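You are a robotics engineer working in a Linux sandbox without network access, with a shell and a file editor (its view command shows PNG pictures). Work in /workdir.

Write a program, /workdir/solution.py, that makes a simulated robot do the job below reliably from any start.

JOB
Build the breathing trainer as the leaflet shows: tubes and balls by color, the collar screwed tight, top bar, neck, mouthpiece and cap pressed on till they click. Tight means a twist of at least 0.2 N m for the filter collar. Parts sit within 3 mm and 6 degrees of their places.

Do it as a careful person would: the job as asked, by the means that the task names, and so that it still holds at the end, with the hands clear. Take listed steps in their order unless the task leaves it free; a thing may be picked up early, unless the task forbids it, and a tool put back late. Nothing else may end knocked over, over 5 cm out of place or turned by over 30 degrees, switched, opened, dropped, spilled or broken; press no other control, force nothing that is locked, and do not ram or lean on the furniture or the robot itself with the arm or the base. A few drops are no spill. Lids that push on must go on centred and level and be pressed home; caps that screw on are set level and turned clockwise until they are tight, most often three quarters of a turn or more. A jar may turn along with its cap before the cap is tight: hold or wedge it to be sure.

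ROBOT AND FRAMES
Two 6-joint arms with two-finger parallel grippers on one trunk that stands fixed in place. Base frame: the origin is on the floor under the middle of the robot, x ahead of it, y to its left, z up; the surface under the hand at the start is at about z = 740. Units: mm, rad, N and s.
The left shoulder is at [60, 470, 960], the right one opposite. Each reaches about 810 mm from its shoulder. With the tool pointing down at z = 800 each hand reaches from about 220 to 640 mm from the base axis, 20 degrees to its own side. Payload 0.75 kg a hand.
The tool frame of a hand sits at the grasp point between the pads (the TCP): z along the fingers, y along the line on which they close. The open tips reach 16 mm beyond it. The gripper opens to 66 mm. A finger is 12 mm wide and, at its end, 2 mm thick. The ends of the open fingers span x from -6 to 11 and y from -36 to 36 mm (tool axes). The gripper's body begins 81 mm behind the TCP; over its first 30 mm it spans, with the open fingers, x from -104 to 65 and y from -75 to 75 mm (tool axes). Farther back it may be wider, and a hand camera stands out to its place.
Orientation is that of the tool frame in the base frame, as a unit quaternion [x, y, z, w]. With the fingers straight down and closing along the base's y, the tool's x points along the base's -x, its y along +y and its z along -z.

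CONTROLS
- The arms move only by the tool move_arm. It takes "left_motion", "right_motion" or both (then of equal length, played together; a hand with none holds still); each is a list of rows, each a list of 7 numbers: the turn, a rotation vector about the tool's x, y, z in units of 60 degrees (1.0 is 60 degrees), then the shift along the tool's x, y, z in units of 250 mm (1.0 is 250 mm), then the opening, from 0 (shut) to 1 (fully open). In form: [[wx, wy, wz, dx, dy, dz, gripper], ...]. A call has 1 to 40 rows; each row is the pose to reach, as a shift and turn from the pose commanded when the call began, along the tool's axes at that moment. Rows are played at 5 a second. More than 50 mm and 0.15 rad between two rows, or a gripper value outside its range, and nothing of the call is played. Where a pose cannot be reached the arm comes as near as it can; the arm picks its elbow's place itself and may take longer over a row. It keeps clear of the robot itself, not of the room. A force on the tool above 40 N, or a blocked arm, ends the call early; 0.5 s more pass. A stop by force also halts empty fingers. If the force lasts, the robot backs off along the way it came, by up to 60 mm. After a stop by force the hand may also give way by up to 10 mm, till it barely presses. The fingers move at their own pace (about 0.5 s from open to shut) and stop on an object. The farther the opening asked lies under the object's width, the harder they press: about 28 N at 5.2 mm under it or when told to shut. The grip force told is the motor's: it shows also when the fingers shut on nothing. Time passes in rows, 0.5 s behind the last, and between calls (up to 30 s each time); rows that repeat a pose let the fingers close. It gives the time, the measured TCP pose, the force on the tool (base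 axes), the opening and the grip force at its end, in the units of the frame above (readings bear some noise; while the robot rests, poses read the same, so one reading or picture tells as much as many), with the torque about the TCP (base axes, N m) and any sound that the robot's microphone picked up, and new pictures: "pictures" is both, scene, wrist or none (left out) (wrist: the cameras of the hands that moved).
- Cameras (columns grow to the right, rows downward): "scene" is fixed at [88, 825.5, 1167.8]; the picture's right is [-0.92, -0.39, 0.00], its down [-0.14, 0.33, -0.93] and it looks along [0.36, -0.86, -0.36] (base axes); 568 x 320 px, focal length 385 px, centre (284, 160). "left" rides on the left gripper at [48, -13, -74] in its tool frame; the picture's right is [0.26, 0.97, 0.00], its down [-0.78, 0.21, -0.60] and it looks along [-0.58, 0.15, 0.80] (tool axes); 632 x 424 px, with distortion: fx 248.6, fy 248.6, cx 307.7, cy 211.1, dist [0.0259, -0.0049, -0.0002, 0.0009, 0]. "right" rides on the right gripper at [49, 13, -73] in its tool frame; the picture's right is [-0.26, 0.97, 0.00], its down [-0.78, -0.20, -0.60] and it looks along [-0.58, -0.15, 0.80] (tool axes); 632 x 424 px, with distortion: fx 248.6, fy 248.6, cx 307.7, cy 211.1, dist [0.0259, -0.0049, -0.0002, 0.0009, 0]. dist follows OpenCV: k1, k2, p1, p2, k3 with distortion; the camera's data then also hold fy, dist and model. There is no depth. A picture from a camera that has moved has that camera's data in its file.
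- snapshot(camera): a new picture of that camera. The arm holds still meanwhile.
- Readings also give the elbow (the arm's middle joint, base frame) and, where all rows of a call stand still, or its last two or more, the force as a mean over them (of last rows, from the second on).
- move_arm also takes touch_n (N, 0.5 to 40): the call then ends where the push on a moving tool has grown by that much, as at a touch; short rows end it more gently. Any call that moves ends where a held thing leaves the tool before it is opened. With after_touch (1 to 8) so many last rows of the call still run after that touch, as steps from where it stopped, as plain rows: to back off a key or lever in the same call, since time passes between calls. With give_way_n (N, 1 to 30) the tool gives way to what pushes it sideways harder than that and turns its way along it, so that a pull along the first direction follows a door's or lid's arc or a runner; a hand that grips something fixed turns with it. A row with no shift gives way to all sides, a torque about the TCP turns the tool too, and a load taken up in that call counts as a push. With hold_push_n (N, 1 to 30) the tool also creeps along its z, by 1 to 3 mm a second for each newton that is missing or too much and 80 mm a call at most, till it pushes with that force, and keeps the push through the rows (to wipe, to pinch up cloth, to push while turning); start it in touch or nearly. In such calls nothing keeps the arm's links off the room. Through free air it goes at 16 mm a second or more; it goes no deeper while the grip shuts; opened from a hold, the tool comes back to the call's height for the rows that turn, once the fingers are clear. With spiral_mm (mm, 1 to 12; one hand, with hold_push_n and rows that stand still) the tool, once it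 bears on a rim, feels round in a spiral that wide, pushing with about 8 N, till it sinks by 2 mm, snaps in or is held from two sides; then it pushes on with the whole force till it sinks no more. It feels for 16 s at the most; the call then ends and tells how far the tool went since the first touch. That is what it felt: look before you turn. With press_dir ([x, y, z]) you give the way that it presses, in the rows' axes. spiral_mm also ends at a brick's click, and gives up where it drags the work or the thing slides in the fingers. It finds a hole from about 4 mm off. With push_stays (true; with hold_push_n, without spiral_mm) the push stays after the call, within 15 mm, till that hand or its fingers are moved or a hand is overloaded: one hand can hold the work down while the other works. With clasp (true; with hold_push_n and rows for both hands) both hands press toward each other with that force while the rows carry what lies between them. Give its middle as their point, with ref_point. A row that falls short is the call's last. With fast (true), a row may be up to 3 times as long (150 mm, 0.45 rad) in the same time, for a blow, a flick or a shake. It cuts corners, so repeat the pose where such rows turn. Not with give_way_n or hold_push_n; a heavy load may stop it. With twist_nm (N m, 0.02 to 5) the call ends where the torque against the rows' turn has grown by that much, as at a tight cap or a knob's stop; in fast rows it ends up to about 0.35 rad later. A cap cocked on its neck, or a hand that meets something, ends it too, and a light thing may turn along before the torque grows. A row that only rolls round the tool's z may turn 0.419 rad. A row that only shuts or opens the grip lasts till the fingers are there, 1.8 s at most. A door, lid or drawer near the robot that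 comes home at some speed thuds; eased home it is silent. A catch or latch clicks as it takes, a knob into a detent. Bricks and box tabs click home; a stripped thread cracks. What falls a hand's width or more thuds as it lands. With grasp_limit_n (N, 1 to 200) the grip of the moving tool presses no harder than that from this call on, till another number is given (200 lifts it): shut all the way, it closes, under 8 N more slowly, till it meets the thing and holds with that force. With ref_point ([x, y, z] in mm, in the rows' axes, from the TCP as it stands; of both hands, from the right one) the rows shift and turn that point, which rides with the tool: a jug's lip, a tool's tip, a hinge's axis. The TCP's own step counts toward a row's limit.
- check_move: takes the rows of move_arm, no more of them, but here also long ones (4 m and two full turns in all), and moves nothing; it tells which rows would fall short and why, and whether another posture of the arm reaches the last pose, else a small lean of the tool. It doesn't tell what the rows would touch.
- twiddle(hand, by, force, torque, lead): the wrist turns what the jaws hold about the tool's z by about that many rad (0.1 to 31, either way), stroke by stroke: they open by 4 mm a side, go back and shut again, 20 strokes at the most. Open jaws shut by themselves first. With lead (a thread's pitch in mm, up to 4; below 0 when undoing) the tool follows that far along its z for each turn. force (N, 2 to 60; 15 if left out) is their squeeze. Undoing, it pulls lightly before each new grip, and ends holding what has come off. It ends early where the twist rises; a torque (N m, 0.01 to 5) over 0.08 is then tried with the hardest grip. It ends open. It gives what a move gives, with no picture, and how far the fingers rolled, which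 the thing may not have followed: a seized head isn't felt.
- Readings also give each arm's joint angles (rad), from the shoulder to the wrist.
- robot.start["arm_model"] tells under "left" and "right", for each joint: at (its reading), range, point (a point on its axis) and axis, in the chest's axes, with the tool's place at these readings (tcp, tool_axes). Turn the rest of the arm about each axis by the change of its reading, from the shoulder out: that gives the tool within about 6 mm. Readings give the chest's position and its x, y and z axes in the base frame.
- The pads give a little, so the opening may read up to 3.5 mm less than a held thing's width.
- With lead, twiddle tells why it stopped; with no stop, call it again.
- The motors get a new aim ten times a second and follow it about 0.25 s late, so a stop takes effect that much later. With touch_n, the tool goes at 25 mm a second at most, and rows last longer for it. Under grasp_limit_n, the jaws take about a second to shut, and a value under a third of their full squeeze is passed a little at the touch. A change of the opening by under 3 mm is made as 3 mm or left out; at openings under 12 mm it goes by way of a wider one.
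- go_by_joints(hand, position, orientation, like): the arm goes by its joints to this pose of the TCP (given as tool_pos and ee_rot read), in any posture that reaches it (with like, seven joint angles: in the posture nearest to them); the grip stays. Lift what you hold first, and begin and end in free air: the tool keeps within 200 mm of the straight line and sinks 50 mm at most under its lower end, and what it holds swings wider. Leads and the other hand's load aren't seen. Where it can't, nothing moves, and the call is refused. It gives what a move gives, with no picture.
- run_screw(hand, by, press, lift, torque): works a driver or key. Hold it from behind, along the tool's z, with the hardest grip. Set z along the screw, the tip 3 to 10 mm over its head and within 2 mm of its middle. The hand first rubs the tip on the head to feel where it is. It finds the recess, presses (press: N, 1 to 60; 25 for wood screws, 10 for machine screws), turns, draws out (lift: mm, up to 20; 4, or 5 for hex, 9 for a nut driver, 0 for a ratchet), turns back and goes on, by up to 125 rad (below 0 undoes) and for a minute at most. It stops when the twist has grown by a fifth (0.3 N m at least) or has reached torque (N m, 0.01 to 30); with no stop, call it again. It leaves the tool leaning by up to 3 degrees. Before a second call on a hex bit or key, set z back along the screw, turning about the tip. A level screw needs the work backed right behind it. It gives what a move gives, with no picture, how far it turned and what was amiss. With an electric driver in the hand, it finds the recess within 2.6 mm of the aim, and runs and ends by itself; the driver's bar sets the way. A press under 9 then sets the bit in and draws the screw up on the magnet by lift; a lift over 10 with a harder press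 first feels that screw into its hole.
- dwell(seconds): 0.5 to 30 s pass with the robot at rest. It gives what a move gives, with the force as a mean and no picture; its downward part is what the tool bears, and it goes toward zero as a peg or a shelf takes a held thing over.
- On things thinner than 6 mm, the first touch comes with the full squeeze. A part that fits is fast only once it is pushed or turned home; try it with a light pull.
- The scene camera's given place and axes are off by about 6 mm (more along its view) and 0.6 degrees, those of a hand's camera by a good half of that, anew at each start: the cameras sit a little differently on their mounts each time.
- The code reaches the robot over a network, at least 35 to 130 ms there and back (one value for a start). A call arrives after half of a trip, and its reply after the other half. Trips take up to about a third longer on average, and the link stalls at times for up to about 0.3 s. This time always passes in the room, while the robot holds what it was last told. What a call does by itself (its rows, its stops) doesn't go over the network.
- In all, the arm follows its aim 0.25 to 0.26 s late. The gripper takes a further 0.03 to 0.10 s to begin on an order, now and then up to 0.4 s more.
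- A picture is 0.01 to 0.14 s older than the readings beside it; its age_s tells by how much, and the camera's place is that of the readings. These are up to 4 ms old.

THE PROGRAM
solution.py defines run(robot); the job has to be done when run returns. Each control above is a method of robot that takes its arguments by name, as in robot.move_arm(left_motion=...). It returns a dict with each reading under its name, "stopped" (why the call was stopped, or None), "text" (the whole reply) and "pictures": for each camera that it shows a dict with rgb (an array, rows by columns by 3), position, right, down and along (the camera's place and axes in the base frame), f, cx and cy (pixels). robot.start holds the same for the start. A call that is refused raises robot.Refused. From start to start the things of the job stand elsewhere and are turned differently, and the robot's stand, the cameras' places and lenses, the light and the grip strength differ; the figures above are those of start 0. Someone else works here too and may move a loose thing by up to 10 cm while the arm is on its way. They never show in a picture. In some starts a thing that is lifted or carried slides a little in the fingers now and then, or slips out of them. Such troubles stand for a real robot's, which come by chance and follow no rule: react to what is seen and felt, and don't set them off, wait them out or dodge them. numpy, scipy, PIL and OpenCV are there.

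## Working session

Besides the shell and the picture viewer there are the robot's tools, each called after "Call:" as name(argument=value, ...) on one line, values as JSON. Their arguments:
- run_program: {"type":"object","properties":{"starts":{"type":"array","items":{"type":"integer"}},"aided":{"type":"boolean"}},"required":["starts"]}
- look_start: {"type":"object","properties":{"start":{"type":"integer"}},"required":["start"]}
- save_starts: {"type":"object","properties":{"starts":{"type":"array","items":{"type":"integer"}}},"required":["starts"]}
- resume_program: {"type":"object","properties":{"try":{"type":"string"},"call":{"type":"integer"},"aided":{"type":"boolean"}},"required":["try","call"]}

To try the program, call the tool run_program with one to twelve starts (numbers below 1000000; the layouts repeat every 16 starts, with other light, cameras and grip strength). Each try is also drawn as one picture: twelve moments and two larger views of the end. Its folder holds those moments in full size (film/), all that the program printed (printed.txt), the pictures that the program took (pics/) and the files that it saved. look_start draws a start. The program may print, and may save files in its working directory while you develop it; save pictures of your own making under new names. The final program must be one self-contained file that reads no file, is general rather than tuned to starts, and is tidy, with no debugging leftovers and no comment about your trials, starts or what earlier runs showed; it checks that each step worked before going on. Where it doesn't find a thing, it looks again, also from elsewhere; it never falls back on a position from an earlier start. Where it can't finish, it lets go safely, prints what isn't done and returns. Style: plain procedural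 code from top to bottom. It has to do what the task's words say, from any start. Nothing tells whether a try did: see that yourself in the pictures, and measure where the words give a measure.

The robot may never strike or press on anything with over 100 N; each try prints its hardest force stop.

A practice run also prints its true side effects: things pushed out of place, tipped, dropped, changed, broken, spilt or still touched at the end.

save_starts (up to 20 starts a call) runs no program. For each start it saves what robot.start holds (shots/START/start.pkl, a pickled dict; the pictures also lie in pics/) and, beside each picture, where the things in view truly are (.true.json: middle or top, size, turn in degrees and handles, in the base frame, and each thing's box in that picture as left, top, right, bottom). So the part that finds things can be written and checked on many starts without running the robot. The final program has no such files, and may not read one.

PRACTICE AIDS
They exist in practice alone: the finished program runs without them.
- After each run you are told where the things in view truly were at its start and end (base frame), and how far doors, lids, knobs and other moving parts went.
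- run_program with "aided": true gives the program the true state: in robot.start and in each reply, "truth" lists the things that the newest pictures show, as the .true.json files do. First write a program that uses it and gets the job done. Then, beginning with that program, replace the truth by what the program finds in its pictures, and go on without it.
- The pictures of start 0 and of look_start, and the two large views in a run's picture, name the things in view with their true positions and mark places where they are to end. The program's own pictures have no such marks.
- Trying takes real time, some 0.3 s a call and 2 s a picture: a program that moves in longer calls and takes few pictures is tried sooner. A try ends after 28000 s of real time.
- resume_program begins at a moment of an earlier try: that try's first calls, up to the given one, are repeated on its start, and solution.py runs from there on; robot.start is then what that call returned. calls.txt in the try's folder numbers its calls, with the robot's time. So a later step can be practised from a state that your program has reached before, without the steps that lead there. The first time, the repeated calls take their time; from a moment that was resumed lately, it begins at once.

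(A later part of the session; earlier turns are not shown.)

```bash
cd /workdir && cat src/g_plan.py src/i_main.py src/dev.py mk.py
```

```text
# ---------------------------------------------------------------- planning

STAND_OFF = 45.     # how far the hand waits from a grip, and backs away from it
CRUISING_Z = MAT_Z + 122
WIDTHS = dict(tube=31., ball=24., bar=38., filter=23., collar=17.4, neck=24., mouthpiece=23.5, cap=23.5, base=18.2)
GRIP_HEIGHTS = dict(tube=(93, 80, 52, 25), filter=(19, 13), collar=(33,), neck=(51, 38), mouthpiece=(14,), cap=(12,))
ENTRIES = dict(tube=10., ball=8., bar=8., filter=10., collar=14., neck=14., mouthpiece=14., cap=14.)
DROPS = dict(ball=100., filter=5., collar=9.)   # these are let go above their seats, where the fingers do not fit


def hand_spheres(opening):
    finger = np.vstack([row((0, 1.5, 14.2), (-13, 17, -50), 1.5, 11), row((7, 1.5, 14.2), (11, 17, -50), 1.5, 11),
                        row((-10, 17, -64), (-8, 17, -78), 11), row((16, 17, -62), (16, 17, -76), 11)])
    fingers = [(finger + [0, opening / 2, 0, 0]) * [1, side, 1, 1] for side in (1, -1)]
    rail = [row((x, -62, -95), (x, 62, -95), 14) for x in (-7, 7)]
    cameras = [(54, -14, -81, 13), (54, 14, -81, 13), (40, 0, -105, 18), (-82, 0, -120, 29), (-45, 0, -135, 25)]
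    return np.vstack(fingers + rail + [cameras, row((0, 0, -130), (0, 0, -200), 35)])


def arm_spheres(hand, q, opening, laden=False):
    """Spheres that fill the hand and forearm, and what the hand holds, for one or many sets of joint angles."""
    T, points, _ = chain(hand, q)
    spheres = hand_spheres(opening)
    if laden and arms[hand]['held']:
        spheres = np.vstack([spheres, spheres_of(arms[hand]['held'], arms[hand]['in_hand'])])
    forearm = np.moveaxis(np.linspace(points[..., 3, :], points[..., 2, :], 6)[1:], 0, -2)
    return np.concatenate([carried(T, spheres), np.concatenate([forearm, 0 * forearm[..., :1] + 38], -1)], -2)


def over_floor(spheres):
    """How far each set of spheres keeps above the mat, the table and what stands beside the table."""
    inside = inside_mat(spheres[..., :3]) + spheres[..., 3]
    aside = np.abs(spheres[..., 1] - poses['mat'][1, 3]) + spheres[..., 3] > 495 if 'mat' in poses else False
    floor = np.where(aside, TABLE_Z + 60, np.where(inside > -6, MAT_Z, TABLE_Z))
    return (spheres[..., 2] - spheres[..., 3] - floor).min(-1)


def from_other_arm(hand, spheres, q=None):
    other = other_hand(hand)
    theirs = arm_spheres(other, true_joints(other) if q is None else q, arms[other]['opening'])
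    mine, theirs = (a[..., a.reshape(-1, *a.shape[-2:])[0, :, 3] > 9, :] for a in (spheres, theirs))
    squares = (mine[..., :3] ** 2).sum(-1)[..., None] + (theirs[:, :3] ** 2).sum(1) - 2 * mine[..., :3] @ theirs[:, :3].T
    return (np.sqrt(np.maximum(squares, 0)) - mine[..., 3:] - theirs[:, 3]).min((-1, -2))


def other_hand(hand):
    return 'right' if hand == 'left' else 'left'


def raised(hand, q, height):
    """The posture with the wrist higher, and drawn in where it has to be."""
    T = shifted(forward(hand, q), height * UP)
    wrist = T[:3, 3] - TOOL_LENGTH * T[:3, 2] - shoulder(hand)
    excess = 1 - np.sqrt(max(586 ** 2 - wrist[2] ** 2, 1e4)) / np.hypot(*wrist[:2])
    return np.clip(inverse(hand, shifted(T, -max(excess, 0) * wrist * [1, 1, 0]))[0], JOINT_LOW, JOINT_HIGH) if height else q


def route(hand, start, goal):
    """A path between two postures, above the tallest loose thing if it can be, and how much room it lacks."""
    best, opening = (-np.inf, None), max(arms[hand]['opening'], arms[hand]['grip'])
    ends = arm_spheres(hand, np.array([start, goal]), opening, True)
    lifts = np.clip(CRUISING_Z - (ends[..., 2] - ends[..., 3]).min(1), 0, min(np.linalg.norm(ends[0] - ends[1], axis=1).max(), 130))
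    for extra in sorted(((a, b) for a in (0, 35, 80, -60) for b in (0, 35, 80, -60)), key=lambda e: np.abs(e).sum()):
        first, last = np.maximum(lifts + extra, 0)
        path = joint_path(hand, [start, raised(hand, start, first), raised(hand, goal, last), goal])
        fine = np.vstack([np.linspace(a, b, 3)[:2] for a, b in zip([start] + path, path)] + [goal])
        spheres = arm_spheres(hand, fine, opening, True)
        room = np.min([clearance(spheres, list(poses)), over_floor(spheres), from_other_arm(hand, spheres) - 10], 0)
        run = np.r_[0, np.cumsum(np.linalg.norm(np.diff(spheres[..., :3], axis=0), axis=-1).max(1))]
        need = np.minimum(20, np.minimum(room[0] + .12 * run, room[-1] + .12 * (run[-1] - run)) - 2)
        best = max(best, (min((room - need).min(), 0), path), key=lambda b: b[0])
        if best[0] == 0:
            break
    return best


def viewpoints(hand, point, count):
    """Free tool poses, as unlike as may be, from which the hand's camera sees a point well."""
    yaws, pitches, distances, sights = np.meshgrid(np.arange(-120, 121, 15), np.arange(-24, 25, 8), (250, 300), (-.27, -.5))
    R, sights = downward(yaws.ravel(), pitches.ravel()), unit(np.outer(sights, (1, 0, 0)) + UP) * distances.reshape(-1, 1)
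    T = frame(point - (R @ (sights + arms[hand]['mount'][:3, 3])[..., None])[..., 0], R)
    q, margin = inverse(hand, T)
    spheres = arm_spheres(hand, q, FULL_OPENING)
    able = np.flatnonzero((margin > .1) & (np.abs(q[:, 3]) < .8) & (np.abs(q[:, 5]) < 2) & (clearance(spheres, list(poses)) > 30)
                          & ((spheres[..., 2] - spheres[..., 3]).min(1) > CRUISING_Z) & (from_other_arm(hand, spheres) > 40)
                          & (T[:, 0, 3] - TOOL_LENGTH * T[:, 0, 2] > 200))
    costs = np.linalg.norm(sights, axis=1) / 300 - 1.5 * unit(sights)[:, 0]
    chosen = sorted(able, key=lambda i: costs[i] + abs(q[i, 3]) + abs(q[i, 5]) / 3 - R[i, 2, 2] ** 2)[:1]
    while 0 < len(chosen) < min(count, len(able)):
        chosen.append(max(able, key=lambda i: np.linalg.norm((q[chosen] - q[i]) * (1, 2, 2, 1, 2, .7), axis=1).min() - costs[i]))
    return list(T[chosen])


def symmetries(name):
    """The moves, in its own axes, that leave the thing as it is."""
    spins = about(2, np.arange(0, 360, 15 if is_round(name) else 180 if name == 'top bar' else 360) * DEG)
    if kind(name) == 'ball':
        return frame((0, 0, 12)) @ frame(R=np.vstack([spins @ about(1, a * DEG) for a in (0, 15, -15, 30, -30, 42)])) @ frame((0, 0, -12))
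    return frame(R=spins)


def holds(name):
    """The ways to hold the thing: poses of the tool in its axes, and their costs."""
    if name == 'base':
        ways = [((x, 0, 110), spin, lean, 0) for x in (-83.4, 83.4) for spin in (90, 270) for lean in range(-45, 46, 15)]
    elif name == 'top bar':
        ways = [((0, 0, 15), 0, lean, 0) for lean in range(-30, 31, 15)]
    elif kind(name) == 'ball':
        ways = [((0, 0, 9), 0, 0, 0)]
    else:
        ways = [((0, 0, height), 0, lean, .3 * k) for k, height in enumerate(GRIP_HEIGHTS[kind(name)])
                for lean in (0, 10, -10, 20, -20, 32, -32, 45, -45, 60, -60, 75, -75, 90, -90, 105, -105, 120, -120, 135, -135)]
    pad = frame((0 if name == 'collar' else -3.5, 0, -12.5 if kind(name) == 'ball' else -8.5))
    return np.array([frame(point, downward(spin, lean)) @ pad for point, spin, lean, _ in ways]), np.array([w[3] for w in ways])


def grip_costs(hand, name, T, grips, rise, slack):
    """For tool poses at which the thing at T is taken or left: how awkward each is; infinite where it cannot be done."""
    flat = grips.reshape(-1, 4, 4)
    stations = np.stack([flat, flat @ frame((0, 0, -STAND_OFF / 2)), flat @ frame((0, 0, -STAND_OFF)), shifted(flat, rise * UP)], 1)
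    q, margin = inverse(hand, stations)
    upright = -flat[:, 2, 2]
    able = np.flatnonzero((margin.min(1) > .02) & (upright > .55) & (np.abs(q[:, 0, 3]) < 1.7)
                          & (stations[:, 2, 0, 3] - TOOL_LENGTH * flat[:, 0, 2] > 190))
    costs = np.full(len(flat), np.inf)
    if len(able):
        q, spheres = q[able], arm_spheres(hand, q[able], min(WIDTHS[kind(name)] + slack, FULL_OPENING))
        room = clearance(spheres, [other for other in poses if other not in (name, 'mat')]).min(1)
        low = over_floor(spheres[:, 0][:, spheres[0, 0, :, 3] > 6]) - 4
        tips = over_floor(spheres[:, 0])
        own = (distance(MODELS[name], place(inv(T), spheres[:, 0, :, :3])) - spheres[:, 0, :, 3]).min(1)
        costs[able] = np.where((np.minimum(room, low) > 0) & (tips > 1.5) & (own > 0),
                               4 * (1 - upright[able]) + 2 * ramp(-margin[able].min(1), -.3, 0) + .15 * q[:, 0, 3] ** 2
                               + .04 * q[:, 0, 5] ** 2 + 3 * ramp(-room, -14, 0) ** 2 + 2 * ramp(-low, -10, 0), np.inf)
    return costs.reshape(grips.shape[:-2])


def release_pose(name):
    return poses['base'] @ frame(np.add(SEATS[name], DROPS.get(kind(name), 0) * UP))


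def options(hand, name, T, seating=False):
    """For each way to hold the thing at T, the least cost and the tool pose that has it."""
    ways, extra = holds(name)
    grips = T @ symmetries(name) @ ways[:, None]
    costs = grip_costs(hand, name, T, grips, ENTRIES[kind(name)] + 14 if seating else 25, 8 if seating else 14) + extra[:, None]
    if seating:
        lean = np.arccos(np.clip(-grips[..., 2, :3][..., 2], -1, 1))
        costs = np.where(lean < (5 if name == 'collar' else 24) * DEG, costs + 2 * lean + 5 * extra[:, None], np.inf)
    return costs.min(1), grips[np.arange(len(ways)), costs.argmin(1)]


def best_move(name, picks, goals, seating=False):
    """The cheapest way to take the thing to one of these goals (each a cost and a pose), or None."""
    best = None
    for hand, (pick_costs, pick_grips) in picks.items():
        for extra, T in goals if np.isfinite(pick_costs).any() else []:
            costs, grips = options(hand, name, T, seating)
            costs = costs + pick_costs + extra
            k = costs.argmin()
            if costs[k] < (best['cost'] if best else np.inf):
                best = dict(cost=costs[k], hand=hand, pick=pick_grips[k], leave=grips[k], goal=T, seating=seating)
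    return best


def free_spots(hands, name, count):
    """Flat, free places in easy reach of these hands, well apart, with their costs."""
    size = bounds(MODELS[name])[1].max() / 2 + 8
    points = place(poses['mat'], [(x, y, 0) for x in range(-150, 151, 15) for y in range(-430, 431, 15)])
    room = np.min([clearance(np.c_[points[:, :2], 0 * points[:, :2] + (height, 0)][:, None], [n for n in poses if n != name])
                   for height in (MAT_Z, MAT_Z + 25)], 0)
    reach = np.max([np.linalg.norm((points - shoulder(hand))[:, :2], axis=1) for hand in hands], 0)
    costs = np.where((np.abs(inside_mat(points)) > min(size, 20)) & (room > min(size + 4, 45)) & (points[:, 0] > 270) & (reach < 620),
                     ((reach - 400) / 110) ** 2 + (60 - room) / 15 + .5 * (inside_mat(points) < 0), np.inf)
    chosen = []
    for i in np.argsort(costs)[:np.isfinite(costs).sum()]:
        if len(chosen) < count and all(np.linalg.norm(points[i] - p) > 55 for _, p in chosen):
            chosen.append((costs[i], points[i]))
    return chosen


def set_down(name, point, R):
    return resting(name, frame(point - R @ np.mean(bounds(MODELS[name]), 0), R))[0]


def rests(name, hands, turns, count):
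    """Poses, with their costs, in which the thing may be left for a while."""
    goals = [(cost, set_down(name, point, R)) for cost, point in free_spots(hands, name, count) for R in turns]
    others = [other for other in poses if other != name]
    return [(cost, T) for cost, T in goals if on_level(name, T, 5) and clearance(spheres_of(name, T), others) > 12]


def plan_part(name):
    """The next move of a part: to its seat if one hold allows it, else to stand or to lie where it is taken better."""
    picks = {hand: options(hand, name, poses[name]) for hand in SIDE}
    move = best_move(name, picks, [(0, release_pose(name))], True) if on_level(name, poses[name], 1) else None
    onward = {hand: options(hand, name, release_pose(name), True)[0] for hand in SIDE}
    upright = attitudes(name)[:1 if is_round(name) else 18:3]
    lying = about(2, np.arange(0, 360, 30) * DEG) @ about(1, np.pi / 2)
    for turns, count in ((upright, 5), (lying if is_round(name) and kind(name) != 'ball' else upright, 3)):
        if move:
            break
        pairs = [(giver, taker) for giver in SIDE for taker in SIDE
                 if np.isfinite(picks[giver][0]).any() and np.isfinite(onward[taker]).any()]
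        goals = [(cost + (options(pair[1], name, T)[0] + onward[pair[1]]).min(), T)
                 for pair in pairs for cost, T in rests(name, set(pair), turns, count)]
        goals = sorted((goal for goal in goals if np.isfinite(goal[0])), key=lambda goal: goal[0])
        move = best_move(name, picks, goals)
        onward = {hand: np.min([options(hand, name, T)[0] + cost for cost, T in goals[:6]] + [onward[hand] + np.inf], 0) for hand in SIDE}
    return move


def base_cost(T):
    """How ill the base stands for the work: the left hand fills its rings, the right hand builds on its socket."""
    rings = np.linalg.norm((place(T, [(-44, 0, 0), (44, 0, 0)]) - shoulder('left'))[:, :2], axis=1).max()
    socket = np.linalg.norm((place(T, SOCKET + (0,)) - shoulder('right'))[:2])
    room = clearance(spheres_of('base', T), [name for name in poses if name != 'base' and name not in seated])
    if inside_mat(footprint('base', T)).min() < 3 or room < 8:
        return np.inf
    return (max(rings - 520, 0) / 35) ** 2 + (max(socket - 520, 0) / 25) ** 2 + 6 * ramp(-room, -35, 0) ** 2 \
        + (angle_between(T[:3, 0], (np.cos(-55 * DEG), np.sin(-55 * DEG), 0)) / (40 * DEG)) ** 2


def plan_base():
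    """The next move of the base towards the best place for it."""
    def at(x, y, yaw):
        return poses['mat'] @ frame((x, y, MAT_Z - TABLE_Z), about(2, yaw * DEG))

    goals = [at(x, y, yaw) for x in range(-70, 21, 10) for y in range(-60, 101, 12) for yaw in range(-90, -9, 10)]
    goals = sorted(((2 * base_cost(T), T) for T in goals), key=lambda goal: goal[0])[:12]
    picks = {hand: options(hand, 'base', poses['base']) for hand in SIDE}
    move = best_move('base', picks, goals)
    if move:
        return dict(move, last=True)
    onward = {hand: np.min([options(hand, 'base', T)[0] + cost for cost, T in goals[:3]], 0) for hand in SIDE}
    goals = [at(x, y, yaw) for x in (-30, 0, 25) for y in (-30, 0, 30) for yaw in range(0, 360, 30)]
    goals = [(min((options(hand, 'base', T)[0] + onward[hand]).min() for hand in SIDE), T) for T in goals if np.isfinite(base_cost(T))]
    move = best_move('base', picks, goals)
    return move and dict(move, last=False)


# ---------------------------------------------------------------- the job

def free_hands():
    """Puts back what a hand still carries, and lets go of what it only holds on to."""
    for hand, arm in arms.items():
        follow(hand, [true_joints(hand)])
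        if holding(hand):
            slide(hand, shifted(tool(hand), 25 * UP))
        if holding(hand):
            put_down(hand, arm['origin'])
        elif arm['grip'] == 0:
            if arm['held'] == 'base':
                poses['base'] = resting('base', tool(hand) @ arm['in_hand'])[0]
            astray[arm['held']], arm['held'] = place(tool(hand), PAD), None
            release(hand)


def recover():
    """After a step that did not work: frees the hands and looks how things stand."""
    free_hands()
    views = review()
    name = next((name for name in PARTS if name not in seated), None)
    if name in ('filter', 'collar') or name and kind(name) in ('tube', 'ball'):
        if (name not in poses or on_socket(name)) and shown_on_seat(views, name) > SURE_SCORE:
            poses[name] = seat_of(name)
            seated.extend([name] * (name != 'collar'))


def place_base():
    """Moves the base towards its place for the work; tells whether it is there."""
    move = pick('base', plan_base)
    put_down(move['hand'], move['goal'])
    if move['last'] or not inspect(move['hand'], 'base'):
        study_base(True)
    return move['last'] and np.linalg.norm(gap(poses['base'], move['goal']) * (1, 1, 1, 100, 100, 100)) < 30


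def move_part(name):
    """Moves a part to its seat, or to a better place for that."""
    if name not in poses:
        look_for(name)
    if name == 'collar' and on_socket(name):
        return screw_collar(retake_collar())
    move = pick(name, lambda: plan_part(name))
    (seat if move['seating'] else put_down)(move['hand'], move['goal'])
    if name == PARTS[PARTS.index('top bar') - 1] and name in seated or len(seated) == len(PARTS):
        review()


def build():
    """Does one step after the other; after one that did not work, it looks anew and goes on from what it sees."""
    placed, troubled, failures = bool(seated), False, 0
    for _ in range(60):
        todo = [name for name in PARTS if name not in seated]
        todo = [name for name in todo if name in PARTS[:STOP]]  # DEV
        if not (todo or troubled) or failures > 5:
            return
        try:
            if troubled:
                recover()
            elif not placed:
                placed = place_base()
            else:
                move_part(todo[0])
                failures *= todo[0] not in seated
            troubled = False
            dev_check(str(todo[:1]) + ' %d' % len(seated))  # DEV
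        except Trouble as trouble:
            say('TROUBLE', trouble)  # DEV
            print('Trying again, since', trouble)
            troubled, failures = True, failures + 1


def run(robot):
    start_arms(Tap(robot))
    try:
        if not dev_resume():
            survey()
            dev_check('survey')
            if STOP < 0: return dev_save()
        build()
        free_hands()
        for hand in SIDE:
            park(hand)
    except Exception:
        import traceback; say(traceback.format_exc()); print(traceback.format_exc()[-400:])
    print('left to do:', [name for name in PARTS if name not in seated])
    dev_save()




import pickle, time, copy, os, base64, zlib
np.set_printoptions(precision=1, suppress=True, linewidth=170)
DEV = dict(calls=[], truth={}, t0=time.time(), settle=[], checks={}, fits=[], first=0, log=[])
def say(*a):
    s = '[%d] ' % (DEV['first'] + len(DEV['calls']) - 1) + ' '.join(str(np.round(x, 2)) if isinstance(x, float) else str(x) for x in a)
    DEV['log'].append(s)
    with open('log.txt', 'a') as f: f.write(s + '\n')
class Tap:
    def __init__(s, robot):
        s.r = robot; s.start = robot.start; s.Refused = robot.Refused; s.keep('start', {}, robot.start)
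        if 'RESUME' in globals(): s.start = dict(robot.start, pictures={h: dict(right=(1, 0, 0), down=(0, 1, 0), along=(0, 0, 1), position=(0, 0, 0)) for h in SIDE})
    def keep(s, name, a, r):
        for o in r.get('truth') or []: DEV['truth'][o['name']] = o
        e = {k: v for k, v in r.items() if k != 'pictures'}
        e['pictures'] = {c: {k: (cv2.imencode('.png', v)[1] if k == 'rgb' else v) for k, v in p.items()} for c, p in (r.get('pictures') or {}).items()}
        e['commands'] = {h: a_.get('command') for h, a_ in arms.items()}
        DEV['calls'].append(e)
    def __getattr__(s, name):
        def f(**a):
            r = getattr(s.r, name)(**a); s.keep(name, a, r)
            t = [l for l in r.get('text', '').split('\n') if not l.startswith(('stops so far', 'time_s', 'left', 'right', 'chest', 'truth', 'picture')) and l.strip()]
            if r.get('stopped') or t: say('   !', r.get('stopped'), str(t)[:300])
            return r
        return f
def dev_state():
    return copy.deepcopy(dict(arms=arms, poses=poses, astray=astray, seated=seated, sightings=sightings))
def dev_check(label):
    DEV['checks'][DEV['first'] + len(DEV['calls']) - 1] = (label, dev_state()); say('CHECK', label, 'real', int(time.time() - DEV['t0']), 'sim', link['reply']['time_s'])
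def dev_resume():
    if 'RESUME' not in globals(): return False
    DEV['first'], st = pickle.loads(zlib.decompress(base64.b64decode(RESUME)))
    arms.update(st['arms']); poses.update(st['poses']); seated.extend(st['seated']); astray.update(st.get('astray', {})); sightings.extend(st['sightings'])
    return True
def dev_fit(label, view, name, model, found):
    DEV['fits'].append(dict(label=label, call=len(DEV['calls']) - 1, hand=view['hand'], camera=view['T'], mount=mount(view['hand']), name=name, model=model, T=found['T'], score=found['score'], count=found['count']))
    o = DEV['truth'].get(TN.get(name)); err = ''
    if o: err = (place(found['T'], (0, -34, 62.5)) if name == 'base' else centre(name, found['T'])) - o['centre']
    say('  fit', label, name, 'score', float(found['score']), found['count'], 'err', err, 'tilt', int(angle_between(found['T'][:3, 2], UP) / DEG), o and o['tilt'])
TN = {'base': 'trainer base', 'top bar': 'top bar', 'filter': 'pleated filter', 'collar': 'filter collar', 'neck': 'ribbed neck', 'mouthpiece': 'mouthpiece', 'cap': 'dust cap', 'leaflet': 'trainer leaflet'}
for c in COLOURS: TN[c + ' tube'] = c + ' banded tube'; TN[c + ' ball'] = c + ' float ball'
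def dev_save():
    pickle.dump(DEV, open('dev.pkl', 'wb'))
#!/usr/bin/env python3
# mk.py [stop=N] [resume=runs/xxx:call] [extra=file]
import sys,glob,pickle,base64,zlib
o=dict(a.split('=',1) for a in sys.argv[1:])
s=''.join(open(f).read() for f in sorted(glob.glob('/workdir/src/[a-z]_*.py')))+open('/workdir/src/dev.py').read()
s+='\nSTOP = %s\n'%o.get('stop','12')
if 'resume' in o:
    d,c=o['resume'].split(':'); D=pickle.load(open('/workdir/'+d+'/dev.pkl','rb')); c=int(c)
    print(D['checks'][c][0]); s+='RESUME = %r\n'%base64.b64encode(zlib.compress(pickle.dumps((c,D['checks'][c][1]))))
if 'extra' in o: s+=open(o['extra']).read()
open('/workdir/solution.py','w').write(s); compile(s,'solution.py','exec')
```

```bash
cd /workdir && cat src/h_work.py
```

```text
# ---------------------------------------------------------------- moving and looking

SURVEY = [(280, 200, 1000, -75, -8), (370, 120, 1000, -15, -16), (400, 280, 960, -10, 0), (520, 240, 1000, -105, -8),
          (500, 400, 950, -90, 0), (370, 360, 950, -105, -16), (280, 400, 950, -75, 0)]   # x, y, z, yaw, pitch (left hand)
GOOD_SCORE, SURE_SCORE = .4, .5


def travel(hand, goal):
    """Takes the tool to a pose along a path that keeps clear of everything."""
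    q = joints_for(hand, goal)
    lack, path = route(hand, true_joints(hand), q)
    if lack < 0: say('  route lack', lack)  # DEV
    if lack < -10:
        raise Trouble('the %s arm has no free way' % hand)
    follow(hand, path)
    learn_lag(hand, q)


def park(hand):
    goal = frame((270, 420 * SIDE[hand], 1000), downward(0))
    if np.linalg.norm(gap(goal, tool(hand))[:3]) > 30:
        travel(hand, goal)


def stand_off(grip):
    return grip @ frame((0, 0, -STAND_OFF))


def views_from(hand, stations):
    views = []
    arms[hand]['grip'] = FULL_OPENING
    park(other_hand(hand))
    for station in stations:
        travel(hand, station)
        views.append(look(hand))
    return views


def views_around(hand, point):
    park(other_hand(hand))
    return views_from(hand, viewpoints(hand, point, 3))


def survey_views(hand):
    s = SIDE[hand]
    return views_from(hand, [frame((x, s * y, z), downward(s * yaw, pitch)) for x, y, z, yaw, pitch in SURVEY])


def assembly():
    """The model of the base with the parts that are on it."""
    return MODELS['base'] + [dict(solid, low=solid['low'] + SEATS[name], high=solid['high'] + SEATS[name])
                             for name in seated for solid in MODELS[name]]


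def set_base(T):
    poses['base'] = T
    poses.update({name: seat_of(name) for name in seated})


def seat_of(name):
    return poses['base'] @ frame(SEATS[name])


def sight_base(views, moved):
    """Finds the base in these views and calibrates the arms by it; tells whether any of them shows it."""
    count = len(sightings)
    for view in views:
        found = refind_base(locate_camera(view), assembly(), poses['base'], 50)
        if found['score'] > .5 and found['count'] > 120:
            note_base(view, found, moved and len(sightings) == count)
            set_base(sightings[-1]['stay']['T'])
        dev_fit('sight', view, 'base', assembly(), found)  # DEV
    for view in views:
        locate_camera(view)
    return len(sightings) > count


def spot_base(views):
    """Looks for the base all over these views; tells whether it is there."""
    fits = [(found, view) for view in views for found in find_base(view, assembly()) if found['score'] > .5 and found['count'] > 120]
    if not fits:
        return False
    found, best = max(fits, key=lambda f: base_merit(f[0]))
    set_base(found['T'])
    return sight_base(sorted(views, key=lambda view: (view['hand'] != best['hand'], np.abs(view['reading'] - best['reading']).sum())), True)


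def study_base(moved):
    """Takes close views of the base with both hands, and gives them."""
    views = []
    for hand in sorted(SIDE, key=lambda hand: abs(tool(hand)[1, 3])):
        close = views_around(hand, place(poses['base'], (10, -20, 30)))
        if not (sight_base(close, moved) or spot_base(close) or spot_base(survey_views(hand))) and views and moved:
            raise Trouble('the base is not in sight')
        moved = moved and not any(s['reading'] is view['reading'] for s in sightings for view in close)
        views += close
    return [locate_camera(view) for view in views]


def survey():
    """Looks the table over and finds the mat, the leaflet, the base and the parts."""
    views = []
    for hand in SIDE:
        views += survey_views(hand)
        fit_mount(hand, views[-len(SURVEY):])
    if not spot_base(views):
        raise Trouble('the base is not in sight')
    find_mat(views)
    views += study_base(False)
    find_mat([locate_camera(view) for view in views])
    if STOP < 0: return  # DEV
    search(PARTS, views)
    for name in PARTS: say('found', name, DEV['score'].get(name), *([centre(name, poses[name]) - DEV['truth'][TN[name]]['centre'], standing(poses[name]), DEV['truth'][TN[name]]['tilt']] if name in poses and TN[name] in DEV['truth'] else []))  # DEV


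def shown_on_seat(views, name):
    """How well the two best of these views show the part in its place on the base."""
    T = release_pose(name) if name == 'collar' and name not in seated else seat_of(name)
    others = [([solid for solid in model if solid['hue'] != 'clear'], pose) for model, pose in scene_without(name)]
    fits = [fit([view], MODELS[name], T, T, spread(1, 3 if name == 'collar' else 1, .5, .5), others, (4, 2.5)) for view in views]
    scores = [f['score'] * min(f['count'] / 12, 1) * (np.linalg.norm(gap(f['T'], T)[:2]) < 4) for f in fits]
    say('  on seat', name, np.round(np.array(scores) * 100), [f['count'] for f in fits])  # DEV
    return np.mean(sorted(scores)[-2:])


def look_for(name):
    """Finds a loose part: first round the place where it was, then all over the table."""
    last, views = astray.get(name), []
    hands = sorted(SIDE, key=lambda hand: 0 if last is None else np.linalg.norm(shoulder(hand) - last))
    for hand, close in [(hands[0], True)] * (last is not None) + [(hand, False) for hand in hands]:
        views += views_around(hand, np.r_[last[:2], MAT_Z]) if close else survey_views(hand)
        score = search([name], views) if views else 0
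        say('  look for', name, hand, close, float(score), name in poses and centre(name, poses[name]), DEV['truth'].get(TN[name], {}).get('centre'))  # DEV
        if score > SURE_SCORE:
            break
    if name not in poses:
        raise Trouble('the %s is not in sight' % name)


def like(name, T, reference):
    """The pose that looks the same as T and is turned the least from the reference."""
    if kind(name) == 'ball':
        return shifted(reference, centre(name, T) - centre(name, reference))
    if not is_round(name):
        return min(T @ symmetries(name), key=lambda option: np.linalg.norm(gap(option, reference)[3:]))
    axis = T[:3, 2] * (-1 if name == 'filter' and T[:3, 2] @ reference[:3, 2] < 0 else 1)
    turned = frame(R=swing(reference[:3, 2], axis) @ reference[:3, :3])
    return shifted(turned, centre(name, T) - centre(name, turned))


def refind(view, name, anyhow=False):
    """Fits a loose thing near the place where it was; with anyhow, also resting in any other way."""
    model, T = MODELS[name], poses[name]
    if name == 'base':
        return refind_base(view, model, T, 40)
    span = 18 * view['f'] / np.linalg.norm(centre(name, T) - view['T'][:3, 3])
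    T = best_shift(view, model, T, span)[1]
    starts = [T, poses[name]] + [f['T'] for f in (match_spot(view, name, pixels_of(view, place(T, anchor_of(name)))) if anyhow else [])]
    fits = [fit([view], model, start, *resting(name, start), scene_without(name)) for start in starts]
    found = max(fits, key=lambda f: merit(f) + .04 * (f['T'][:3, 2] @ T[:3, 2] > .9))
    return dict(found, T=like(name, found['T'], T))


def inspect(hand, name):
    """Looks at a loose thing from close by, and at what lies round it; tells whether it is there."""
    view, last = look(hand), centre(name, poses[name])
    found = refind(view, name, True)
    dev_fit('inspect', view, name, MODELS[name], found)  # DEV
    stayed = np.linalg.norm(centre(name, found['T']) - last) < 8 and found['T'][:3, 2] @ poses[name][:3, 2] > .95
    if merit(found) < GOOD_SCORE + .05 - .15 * stayed:
        return False
    poses[name] = found['T']
    for other in [n for n in PARTS if n in poses and n != name and n not in seated]:
        if np.linalg.norm(centre(other, poses[other]) - last) < 140:
            found = refind(view, other)
            if merit(found) > SURE_SCORE:
                poses[other] = found['T']
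    return True


# ---------------------------------------------------------------- picking and placing

PAD = np.array([3.5, 0, 8.5])


def grip_weight(hand, name, T, shift, tilt):
    """The weight of the expected pose of a held thing, which can slide and pivot only between the pads."""
    grip = tool(hand)
    lever = np.eye(6)
    lever[:3, 3:] = np.cross(np.eye(3), place(grip, PAD) - T[:3, 3]).T
    axes = both_axes(grip[:3, :3]).T @ lever
    return axes.T @ np.diag(1 / np.square([shift, .25, shift, .4 * DEG, (.01 if kind(name) == 'ball' else tilt) * DEG, .4 * DEG])) @ axes


def centred(name, in_hand):
    """The pose that a thing takes in the hand when the fingers close on it."""
    if kind(name) == 'ball':
        return shifted(in_hand, centre(name, in_hand) * (0, -1, 0))
    across = in_hand[:3, 0 if name == 'base' else 1]
    R = swing(in_hand[:3, 2], in_hand[:3, 2] * (1, 0, 1)) if is_round(name) else swing(across, across * (0, 1, 0))
    local = place(inv(in_hand), PAD)
    pivot = (np.sign(local[0]) * 83.4, 0, local[2]) if name == 'base' else local * ((0, 0, 1) if is_round(name) else (1, 0, 1))
    R = R @ in_hand[:3, :3]
    return frame(place(in_hand, pivot) * (1, 0, 1) - R @ pivot, R)


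def holding(hand):
    name = arms[hand]['held']
    return name is not None and -5 < arms[hand]['opening'] - WIDTHS[kind(name)] < 3


def check_hold(hand):
    if not holding(hand):
        raise Trouble('the %s is not in the fingers' % arms[hand]['held'])


def see_held(view):
    """Finds how the held thing sits in the fingers."""
    hand = view['hand']
    check_hold(hand)
    name, in_hand, fits = arms[hand]['held'], arms[hand]['in_hand'], []
    for x, z, pivot in [(0, 0, 0), (-4, 0, 0), (4, 0, 0), (0, -5, 0), (0, 5, 0), (0, 10, 0), (0, 0, -7), (0, 0, 7)]:
        T = tool(hand) @ frame(PAD + (x, 0, z), about(1, pivot * DEG * (kind(name) != 'ball'))) @ frame(-PAD) @ in_hand
        found = fit([view], MODELS[name], T, T, grip_weight(hand, name, T, 1.5, 2), scene_without(name), (7, 4, 2.5, 2.5))
        fits.append(dict(found, score=found['score'] - .05 * any((x, z, pivot))))
    found = max(fits, key=merit)
    if merit(found) > PLAIN_SCORE + .1:
        arms[hand]['in_hand'] = inv(tool(hand)) @ found['T']
    dev_fit('held', view, name, MODELS[name], found); say('     slid', gap(arms[hand]['in_hand'], in_hand) * [1, 1, 1, 57, 57, 57], arms[hand]['opening'])  # DEV


def reach_for(name, plan):
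    """Brings a hand before a loose thing, wherever that lies by now; gives the planned move and the hold."""
    searched = False
    for _ in range(5):
        move = plan()
        if move is None:
            raise Trouble('no hand can take the %s' % name)
        say('MOVE', name, move['hand'], float(move['cost']), move['seating'], move['goal'][:3, 3])  # DEV
        hand, hold = move['hand'], inv(poses[name]) @ move['pick']
        before = grip_costs(hand, name, poses[name], move['pick'], 25, 14)
        park(other_hand(hand))
        arms[hand]['grip'] = min(WIDTHS[kind(name)] + 14, FULL_OPENING)
        travel(hand, stand_off(move['pick']))
        if not inspect(hand, name) and not searched:
            searched, astray[name] = True, centre(name, poses[name])
            study_base(True) if name == 'base' else look_for(name)
            continue
        step, after = gap(poses[name] @ hold, move['pick']), grip_costs(hand, name, poses[name], poses[name] @ hold, 25, 14)
        if np.linalg.norm(step[:3]) < 12 and np.linalg.norm(step[3:]) < .25 and after < before + 1.2:
            return move, hold
    raise Trouble('the %s keeps changing its place' % name)


def pick(name, plan):
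    """Takes up a loose thing for the move that the plan gives; gives that move."""
    move, hold = reach_for(name, plan)
    hand = move['hand']
    slide(hand, stand_off(poses[name] @ hold))
    settle(hand, stand_off(poses[name] @ hold), 2, PAD)
    slide(hand, poses[name] @ hold)
    view = look(hand)
    found = fit([view], MODELS[name], poses[name], poses[name], spread(1.5, 1, 1, 2), scene_without(name))
    dev_fit('at grip', view, name, MODELS[name], found); say('     moved', gap(found['T'], poses[name]) * [1, 1, 1, 57, 57, 57])  # DEV
    if merit(found) > GOOD_SCORE:
        poses[name] = found['T']
    settle(hand, poses[name] @ hold, 1.2, PAD)
    arms[hand].update(held=name, origin=poses[name], in_hand=centred(name, inv(tool(hand)) @ poses.pop(name)))
    set_grip(hand, 0)
    say('  grip', arms[hand]['opening'], link['reply'][hand + '_finger_force'])  # DEV
    check_hold(hand)
    slide(hand, shifted(tool(hand), 25 * UP))
    check_hold(hand)
    return dict(move, goal=move['leave'] @ inv(hold))


def release(hand):
    """Takes the load off the hand, opens the fingers a little and backs away from what they held."""
    follow(hand, [true_joints(hand)])
    set_grip(hand, arms[hand]['opening'] + 9)
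    slide(hand, stand_off(tool(hand)))


def let_go(hand):
    """Opens the fingers a little and backs away from what they held."""
    arm = arms[hand]
    name, arm['held'] = arm['held'], None
    poses[name] = tool(hand) @ arm['in_hand']
    set_grip(hand, WIDTHS[kind(name)] + 8)
    slide(hand, stand_off(tool(hand)))


def put_down(hand, goal):
    """Sets the held thing down on the mat or the table."""
    name = arms[hand]['held']
    travel(hand, shifted(goal, 25 * UP) @ inv(arms[hand]['in_hand']))
    see_held(look(hand))
    grip = goal @ inv(arms[hand]['in_hand'])
    slide(hand, shifted(grip, 7 * UP))
    settle(hand, shifted(grip, 7 * UP), 1.5, PAD)
    slide(hand, shifted(grip, -2.5 * UP), 3)
    check_hold(hand)
    let_go(hand)
    poses[name] = resting(name, poses[name])[0]


# ---------------------------------------------------------------- assembling

CLICKING = ['top bar', 'neck', 'mouthpiece', 'cap']
OFFSETS = [(0, 0), (0, 0), (1.5, 0), (-.8, 1.3), (-.8, -1.3)]       # from the aim, try after try, in the base's axes
BAR_OFFSETS = [(0, 0), (-2.5, 0), (2.5, 0), (0, 2), (0, -2)]


def see_assembly(view):
    """Finds the base, with what is on it, in a close view."""
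    hand, model, T = view['hand'], assembly(), poses['base']
    held = [(MODELS[arms[hand]['held']], tool(hand) @ arms[hand]['in_hand'])] if arms[hand]['held'] else []
    weight = spread(2, 1.5, .4, .7)
    found = fit([view], model, T, T, weight, held)
    if found['score'] < .55:
        steps = np.vstack([np.eye(6)[[0, 1, 5]] * sign for sign in (1, -1)]) * (4, 4, 0, 0, 0, .05)
        starts = [best_shift(view, model, T, 40)[1]] + [nudged(T, step) for step in steps]
        fits = [fit([view], model, start, start, weight / 4, held) for start in starts]
        found = max([found] + fits, key=lambda f: merit(f) + .05 * (f is found))
    dev_fit('assembly', view, 'base', model, found)  # DEV
    if merit(found) < GOOD_SCORE - .1:
        raise Trouble('the base is not in its place')
    set_base(found['T'])


def aim(hand):
    """Looks, and gives the tool pose that has the held part where it is let go."""
    name, view = arms[hand]['held'], look(hand)
    see_held(view)
    see_assembly(view)
    T = tool(hand) @ arms[hand]['in_hand']
    goal = release_pose(name)
    return like(name, goal, T) @ inv(arms[hand]['in_hand'])


def press_home(hand, grip, point):
    """Presses the held part harder and harder till it clicks."""
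    clicks = link['clicks']
    for force in range(10, 36, 5):
        press(hand, grip, point, [force - 3, force - 1, force, force])
        say('  press', force, gap(tool(hand), grip) * [1, 1, 1, 57, 57, 57], link['reply'][hand + '_force'], arms[hand]['opening'])  # DEV
        if link['clicks'] > clicks:
            break
    press(hand, grip, point, np.linspace(force, 0, 6))
    say('  unloaded', gap(tool(hand), grip) * [1, 1, 1, 57, 57, 57], link['reply'][hand + '_force'])  # DEV


def insert(hand, goal):
    """Lowers the held part into its seat and, if it is one that clicks, presses it till it does."""
    name, clicks = arms[hand]['held'], link['clicks']
    entry = ENTRIES[kind(name)]
    if name == 'top bar':
        travel(hand, shifted(goal, 35 * UP + 55 * poses['base'][:3, 1]) @ inv(arms[hand]['in_hand']))
        see_assembly(look(hand))
    travel(hand, shifted(goal, (entry + 14) * UP) @ inv(arms[hand]['in_hand']))
    for offset in BAR_OFFSETS if name == 'top bar' else OFFSETS:
        slide(hand, shifted(aim(hand), (entry + 4) * UP))
        grip = shifted(aim(hand), poses['base'][:3, :2] @ offset)
        tip = centre(name, arms[hand]['in_hand']) if kind(name) == 'ball' else arms[hand]['in_hand'][:3, 3]
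        point = place(grip, tip)
        settle(hand, shifted(grip, (entry + 3) * UP), .6, tip)
        slide(hand, grip, 3)
        say('  lowered', place(tool(hand), tip) - point, link['reply'][hand + '_force'])  # DEV
        if kind(name) not in DROPS or place(tool(hand), tip)[2] > point[2] + 2:
            press(hand, grip, point, [2, 4, 4, 4, 0])
            say('  tried', place(tool(hand), tip) - point, link['reply'][hand + '_force'])  # DEV
        check_hold(hand)
        entered = place(tool(hand), tip)[2] < point[2] + entry - 4
        if entered and name in CLICKING and link['clicks'] == clicks:
            press_home(hand, grip, point)
        if link['clicks'] > clicks if name in CLICKING else entered:
            return
        slide(hand, shifted(grip, (entry + 10) * UP))
    raise Trouble('the %s does not go home' % name)


def seat(hand, goal):
    """Puts the held part in its place, lets go of it and checks that it has stayed there."""
    name = arms[hand]['held']
    insert(hand, goal)
    if name == 'collar':
        arms[hand]['held'], poses[name] = None, frame(place(tool(hand), arms[hand]['in_hand'][:3, 3]))
        return screw_collar(hand)
    let_go(hand)
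    seated.append(name)
    view = look(hand)
    see_assembly(view)
    T = seat_of(name); found = fit([view], MODELS[name], T, T, spread(3, 4, 3, .5), scene_without(name))  # DEV
    dev_fit('seated', view, name, MODELS[name], found); say('     off seat', gap(inv(poses['base']) @ found['T'], frame(SEATS[name])) * [1, 1, 1, 57, 57, 57], [DEV['truth'].get(TN[name], {}).get(k) for k in ('centre', 'foot_top_z', 'tilt')])  # DEV
    if kind(name) in ('tube', 'filter') and shown_on_seat([view], name) < PLAIN_SCORE + .1:
        review()


def review():
    """Looks the assembly over from all sides; a part that is not in its place counts as loose again."""
    views = study_base(True)
    for name in seated[::-1]:
        if not (name == 'filter' and 'collar' in poses and on_socket('collar')) and shown_on_seat(views, name) < PLAIN_SCORE + .05:
            seated.remove(name)
            astray[name] = poses.pop(name)[:3, 3]
    return views


# ---------------------------------------------------------------- the collar

THREAD_PITCH = 3.1
TIGHT_TWIST, LEAST_TWIST = .48, .3      # N m on the wrist, its own friction included: to aim for, and if the pads slip
COLLAR_GRIP = 41.5                      # height of the tool above the collar's rim


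def on_socket(name):
    offset = poses[name][:3, 3] - seat_of(name)[:3, 3]
    return np.hypot(*offset[:2]) < 8 and offset[2] > -8


def steady_base(hand, busy):
    """Grips the top bar, well clear of the other hand's postures, and bears down on it."""
    ways = [frame((x, 0, 15), downward(spin, lean)) @ frame(-PAD) for x in (-65, -45) for spin in (0, 180) for lean in (-20, 0, 20)]
    grips = poses['top bar'] @ np.array(ways)
    costs = grip_costs(hand, 'top bar', poses['top bar'], grips, 25, 14)
    spheres = arm_spheres(hand, inverse(hand, grips)[0], FULL_OPENING)
    apart = np.min([from_other_arm(hand, spheres, q) for q in busy], 0)
    costs = np.where(apart > 5, costs + np.maximum(60 - apart, 0) / 8, np.inf)
    say('  steady', costs, apart)  # DEV
    if np.isinf(costs).all():
        return
    grip = grips[costs.argmin()]
    arms[hand]['grip'] = WIDTHS['bar'] + 14
    travel(hand, stand_off(grip))
    settle(hand, stand_off(grip), 2, PAD)
    slide(hand, grip)
    settle(hand, grip, 1.5, PAD)
    set_grip(hand, 0)
    if abs(arms[hand]['opening'] - WIDTHS['bar']) > 4:
        raise Trouble('the top bar is not in the fingers')
    press(hand, tool(hand), place(tool(hand), PAD), [3, 6, 8, 8])


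def stroke_range(hand, grip):
    """The widest span of clockwise turns from this grip on the collar that keeps the hand clear of the base."""
    turns = np.arange(-150, 151, 2) * DEG
    q, margin = inverse(hand, grip @ frame(R=about(2, turns)))
    room = clearance(arm_spheres(hand, q, WIDTHS['collar'] + 8), [name for name in poses if name not in ('collar', 'mat')])
    blocked = (room < 1.5) | (margin < .03)
    first, last = max(turns[blocked & (turns < 0)], default=turns[0]), min(turns[blocked & (turns > 0)], default=turns[-1])
    return min(first + 15 * DEG, 0), max(last - 15 * DEG, 0)


def twist(hand):
    """The wrist's clockwise torque, from how far it lags behind its command."""
    return -SIDE[hand] * (arms[hand]['command'] - arms[hand]['reading'])[5] * STIFFNESS[5]


def turn_collar(hand, sweep):
    """One clockwise stroke that follows the thread down; tells whether the collar got tight."""
    in_hand, angle, twists = centred('collar', inv(tool(hand)) @ poses['collar']), 0, [0] * 4
    start = tool(hand) @ in_hand
    while angle < sweep and twists[-1] < TIGHT_TWIST and min(twists[-5:]) < LEAST_TWIST:
        angle = min(angle + (6 if twists[-1] > .2 else 20) * DEG, sweep)
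        goal = frame(start[:3, 3] - angle / (2 * np.pi) * THREAD_PITCH * UP, about(2, -angle) @ start[:3, :3])
        press(hand, goal @ inv(in_hand), start[:3, 3], [3])
        poses['collar'] = frame(place(tool(hand), in_hand[:3, 3]))
        twists.append(twist(hand))
        say('   turn', int(angle / DEG), gap(tool(hand), goal @ inv(in_hand)) * [1, 1, 1, 57, 57, 57], link['reply'][hand + '_ft_torque'][2], link['reply']['left_ft_torque'][2], arms[hand]['opening'], 'twist', float(twists[-1]))  # DEV
        if abs(arms[hand]['opening'] - WIDTHS['collar']) > 4:
            raise Trouble('the collar is not in the fingers')
    follow(hand, [true_joints(hand)])
    return twists[-1] >= TIGHT_TWIST or min(twists[-5:]) >= LEAST_TWIST


def grip_collar(hand, R):
    """Brings the open fingers, with the tool's axes R, round the spigot of the collar on the socket, and shuts them."""
    follow(hand, joint_path(hand, [true_joints(hand), joints_for(hand, frame(poses['collar'][:3, 3] + COLLAR_GRIP * UP, R))]))
    view = look(hand)
    found = fit([view], MODELS['collar'], poses['collar'], poses['collar'], spread(2, 2, .5, .5), scene_without('collar'))
    dev_fit('collar', view, 'collar', MODELS['collar'], found); say('  truth', [DEV['truth'].get(TN['collar'], {}).get(k) for k in ('centre', 'yaw', 'foot_top_z')], DEV['truth'].get(TN['base'], {}).get('yaw'))  # DEV
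    if merit(found) > GOOD_SCORE:
        poses['collar'] = frame(found['T'][:3, 3])
    settle(hand, frame(poses['collar'][:3, 3] + COLLAR_GRIP * UP, R), .8, PAD)
    set_grip(hand, 0)


def retake_collar():
    """Grips the collar that sits on the socket but is not tight yet; gives the hand."""
    choices = [(options(hand, 'collar', release_pose('collar'), True), hand) for hand in SIDE]
    (costs, grips), hand = min(choices, key=lambda choice: choice[0][0].min())
    if np.isinf(costs.min()):
        raise Trouble('no hand can take the collar')
    park(other_hand(hand))
    arms[hand]['grip'] = WIDTHS['collar'] + 14
    travel(hand, stand_off(grips[costs.argmin()]))
    see_assembly(look(hand))
    poses['collar'] = frame(release_pose('collar')[:3, 3] - 3 * UP)
    grip_collar(hand, grips[costs.argmin()][:3, :3])
    return hand


def screw_collar(hand):
    """Turns the gripped collar, stroke by stroke, till it is tight, while the other hand holds the base."""
    start = frame(seat_of('collar')[:3, 3] + COLLAR_GRIP * UP, swing(tool(hand)[:3, 2], -UP) @ tool(hand)[:3, :3])
    first, last = stroke_range(hand, start)
    say('  strokes', first / DEG, last / DEG)  # DEV
    steady_base(other_hand(hand), [joints_for(hand, start @ frame(R=about(2, angle))) for angle in (first, 0, last)])
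    tight = turn_collar(hand, last)
    for _ in range(int(8 * np.pi / max(last - first, 1)) + 1):
        if tight:
            break
        set_grip(hand, WIDTHS['collar'] + 8)
        grip_collar(hand, start[:3, :3] @ about(2, first))
        tight = turn_collar(hand, last - first)
    say('  collar ends', tight, poses['collar'][:3, 3] - seat_of('collar')[:3, 3])  # DEV
    if not tight or poses['collar'][2, 3] > seat_of('collar')[2, 3] + 5:
        raise Trouble('the collar does not get tight')
    seated.append('collar')
    for side in (other_hand(hand), hand):
        if arms[side]['grip'] == 0:
            release(side)
        if side != hand:
            park(side)
    see_assembly(look(hand))
```

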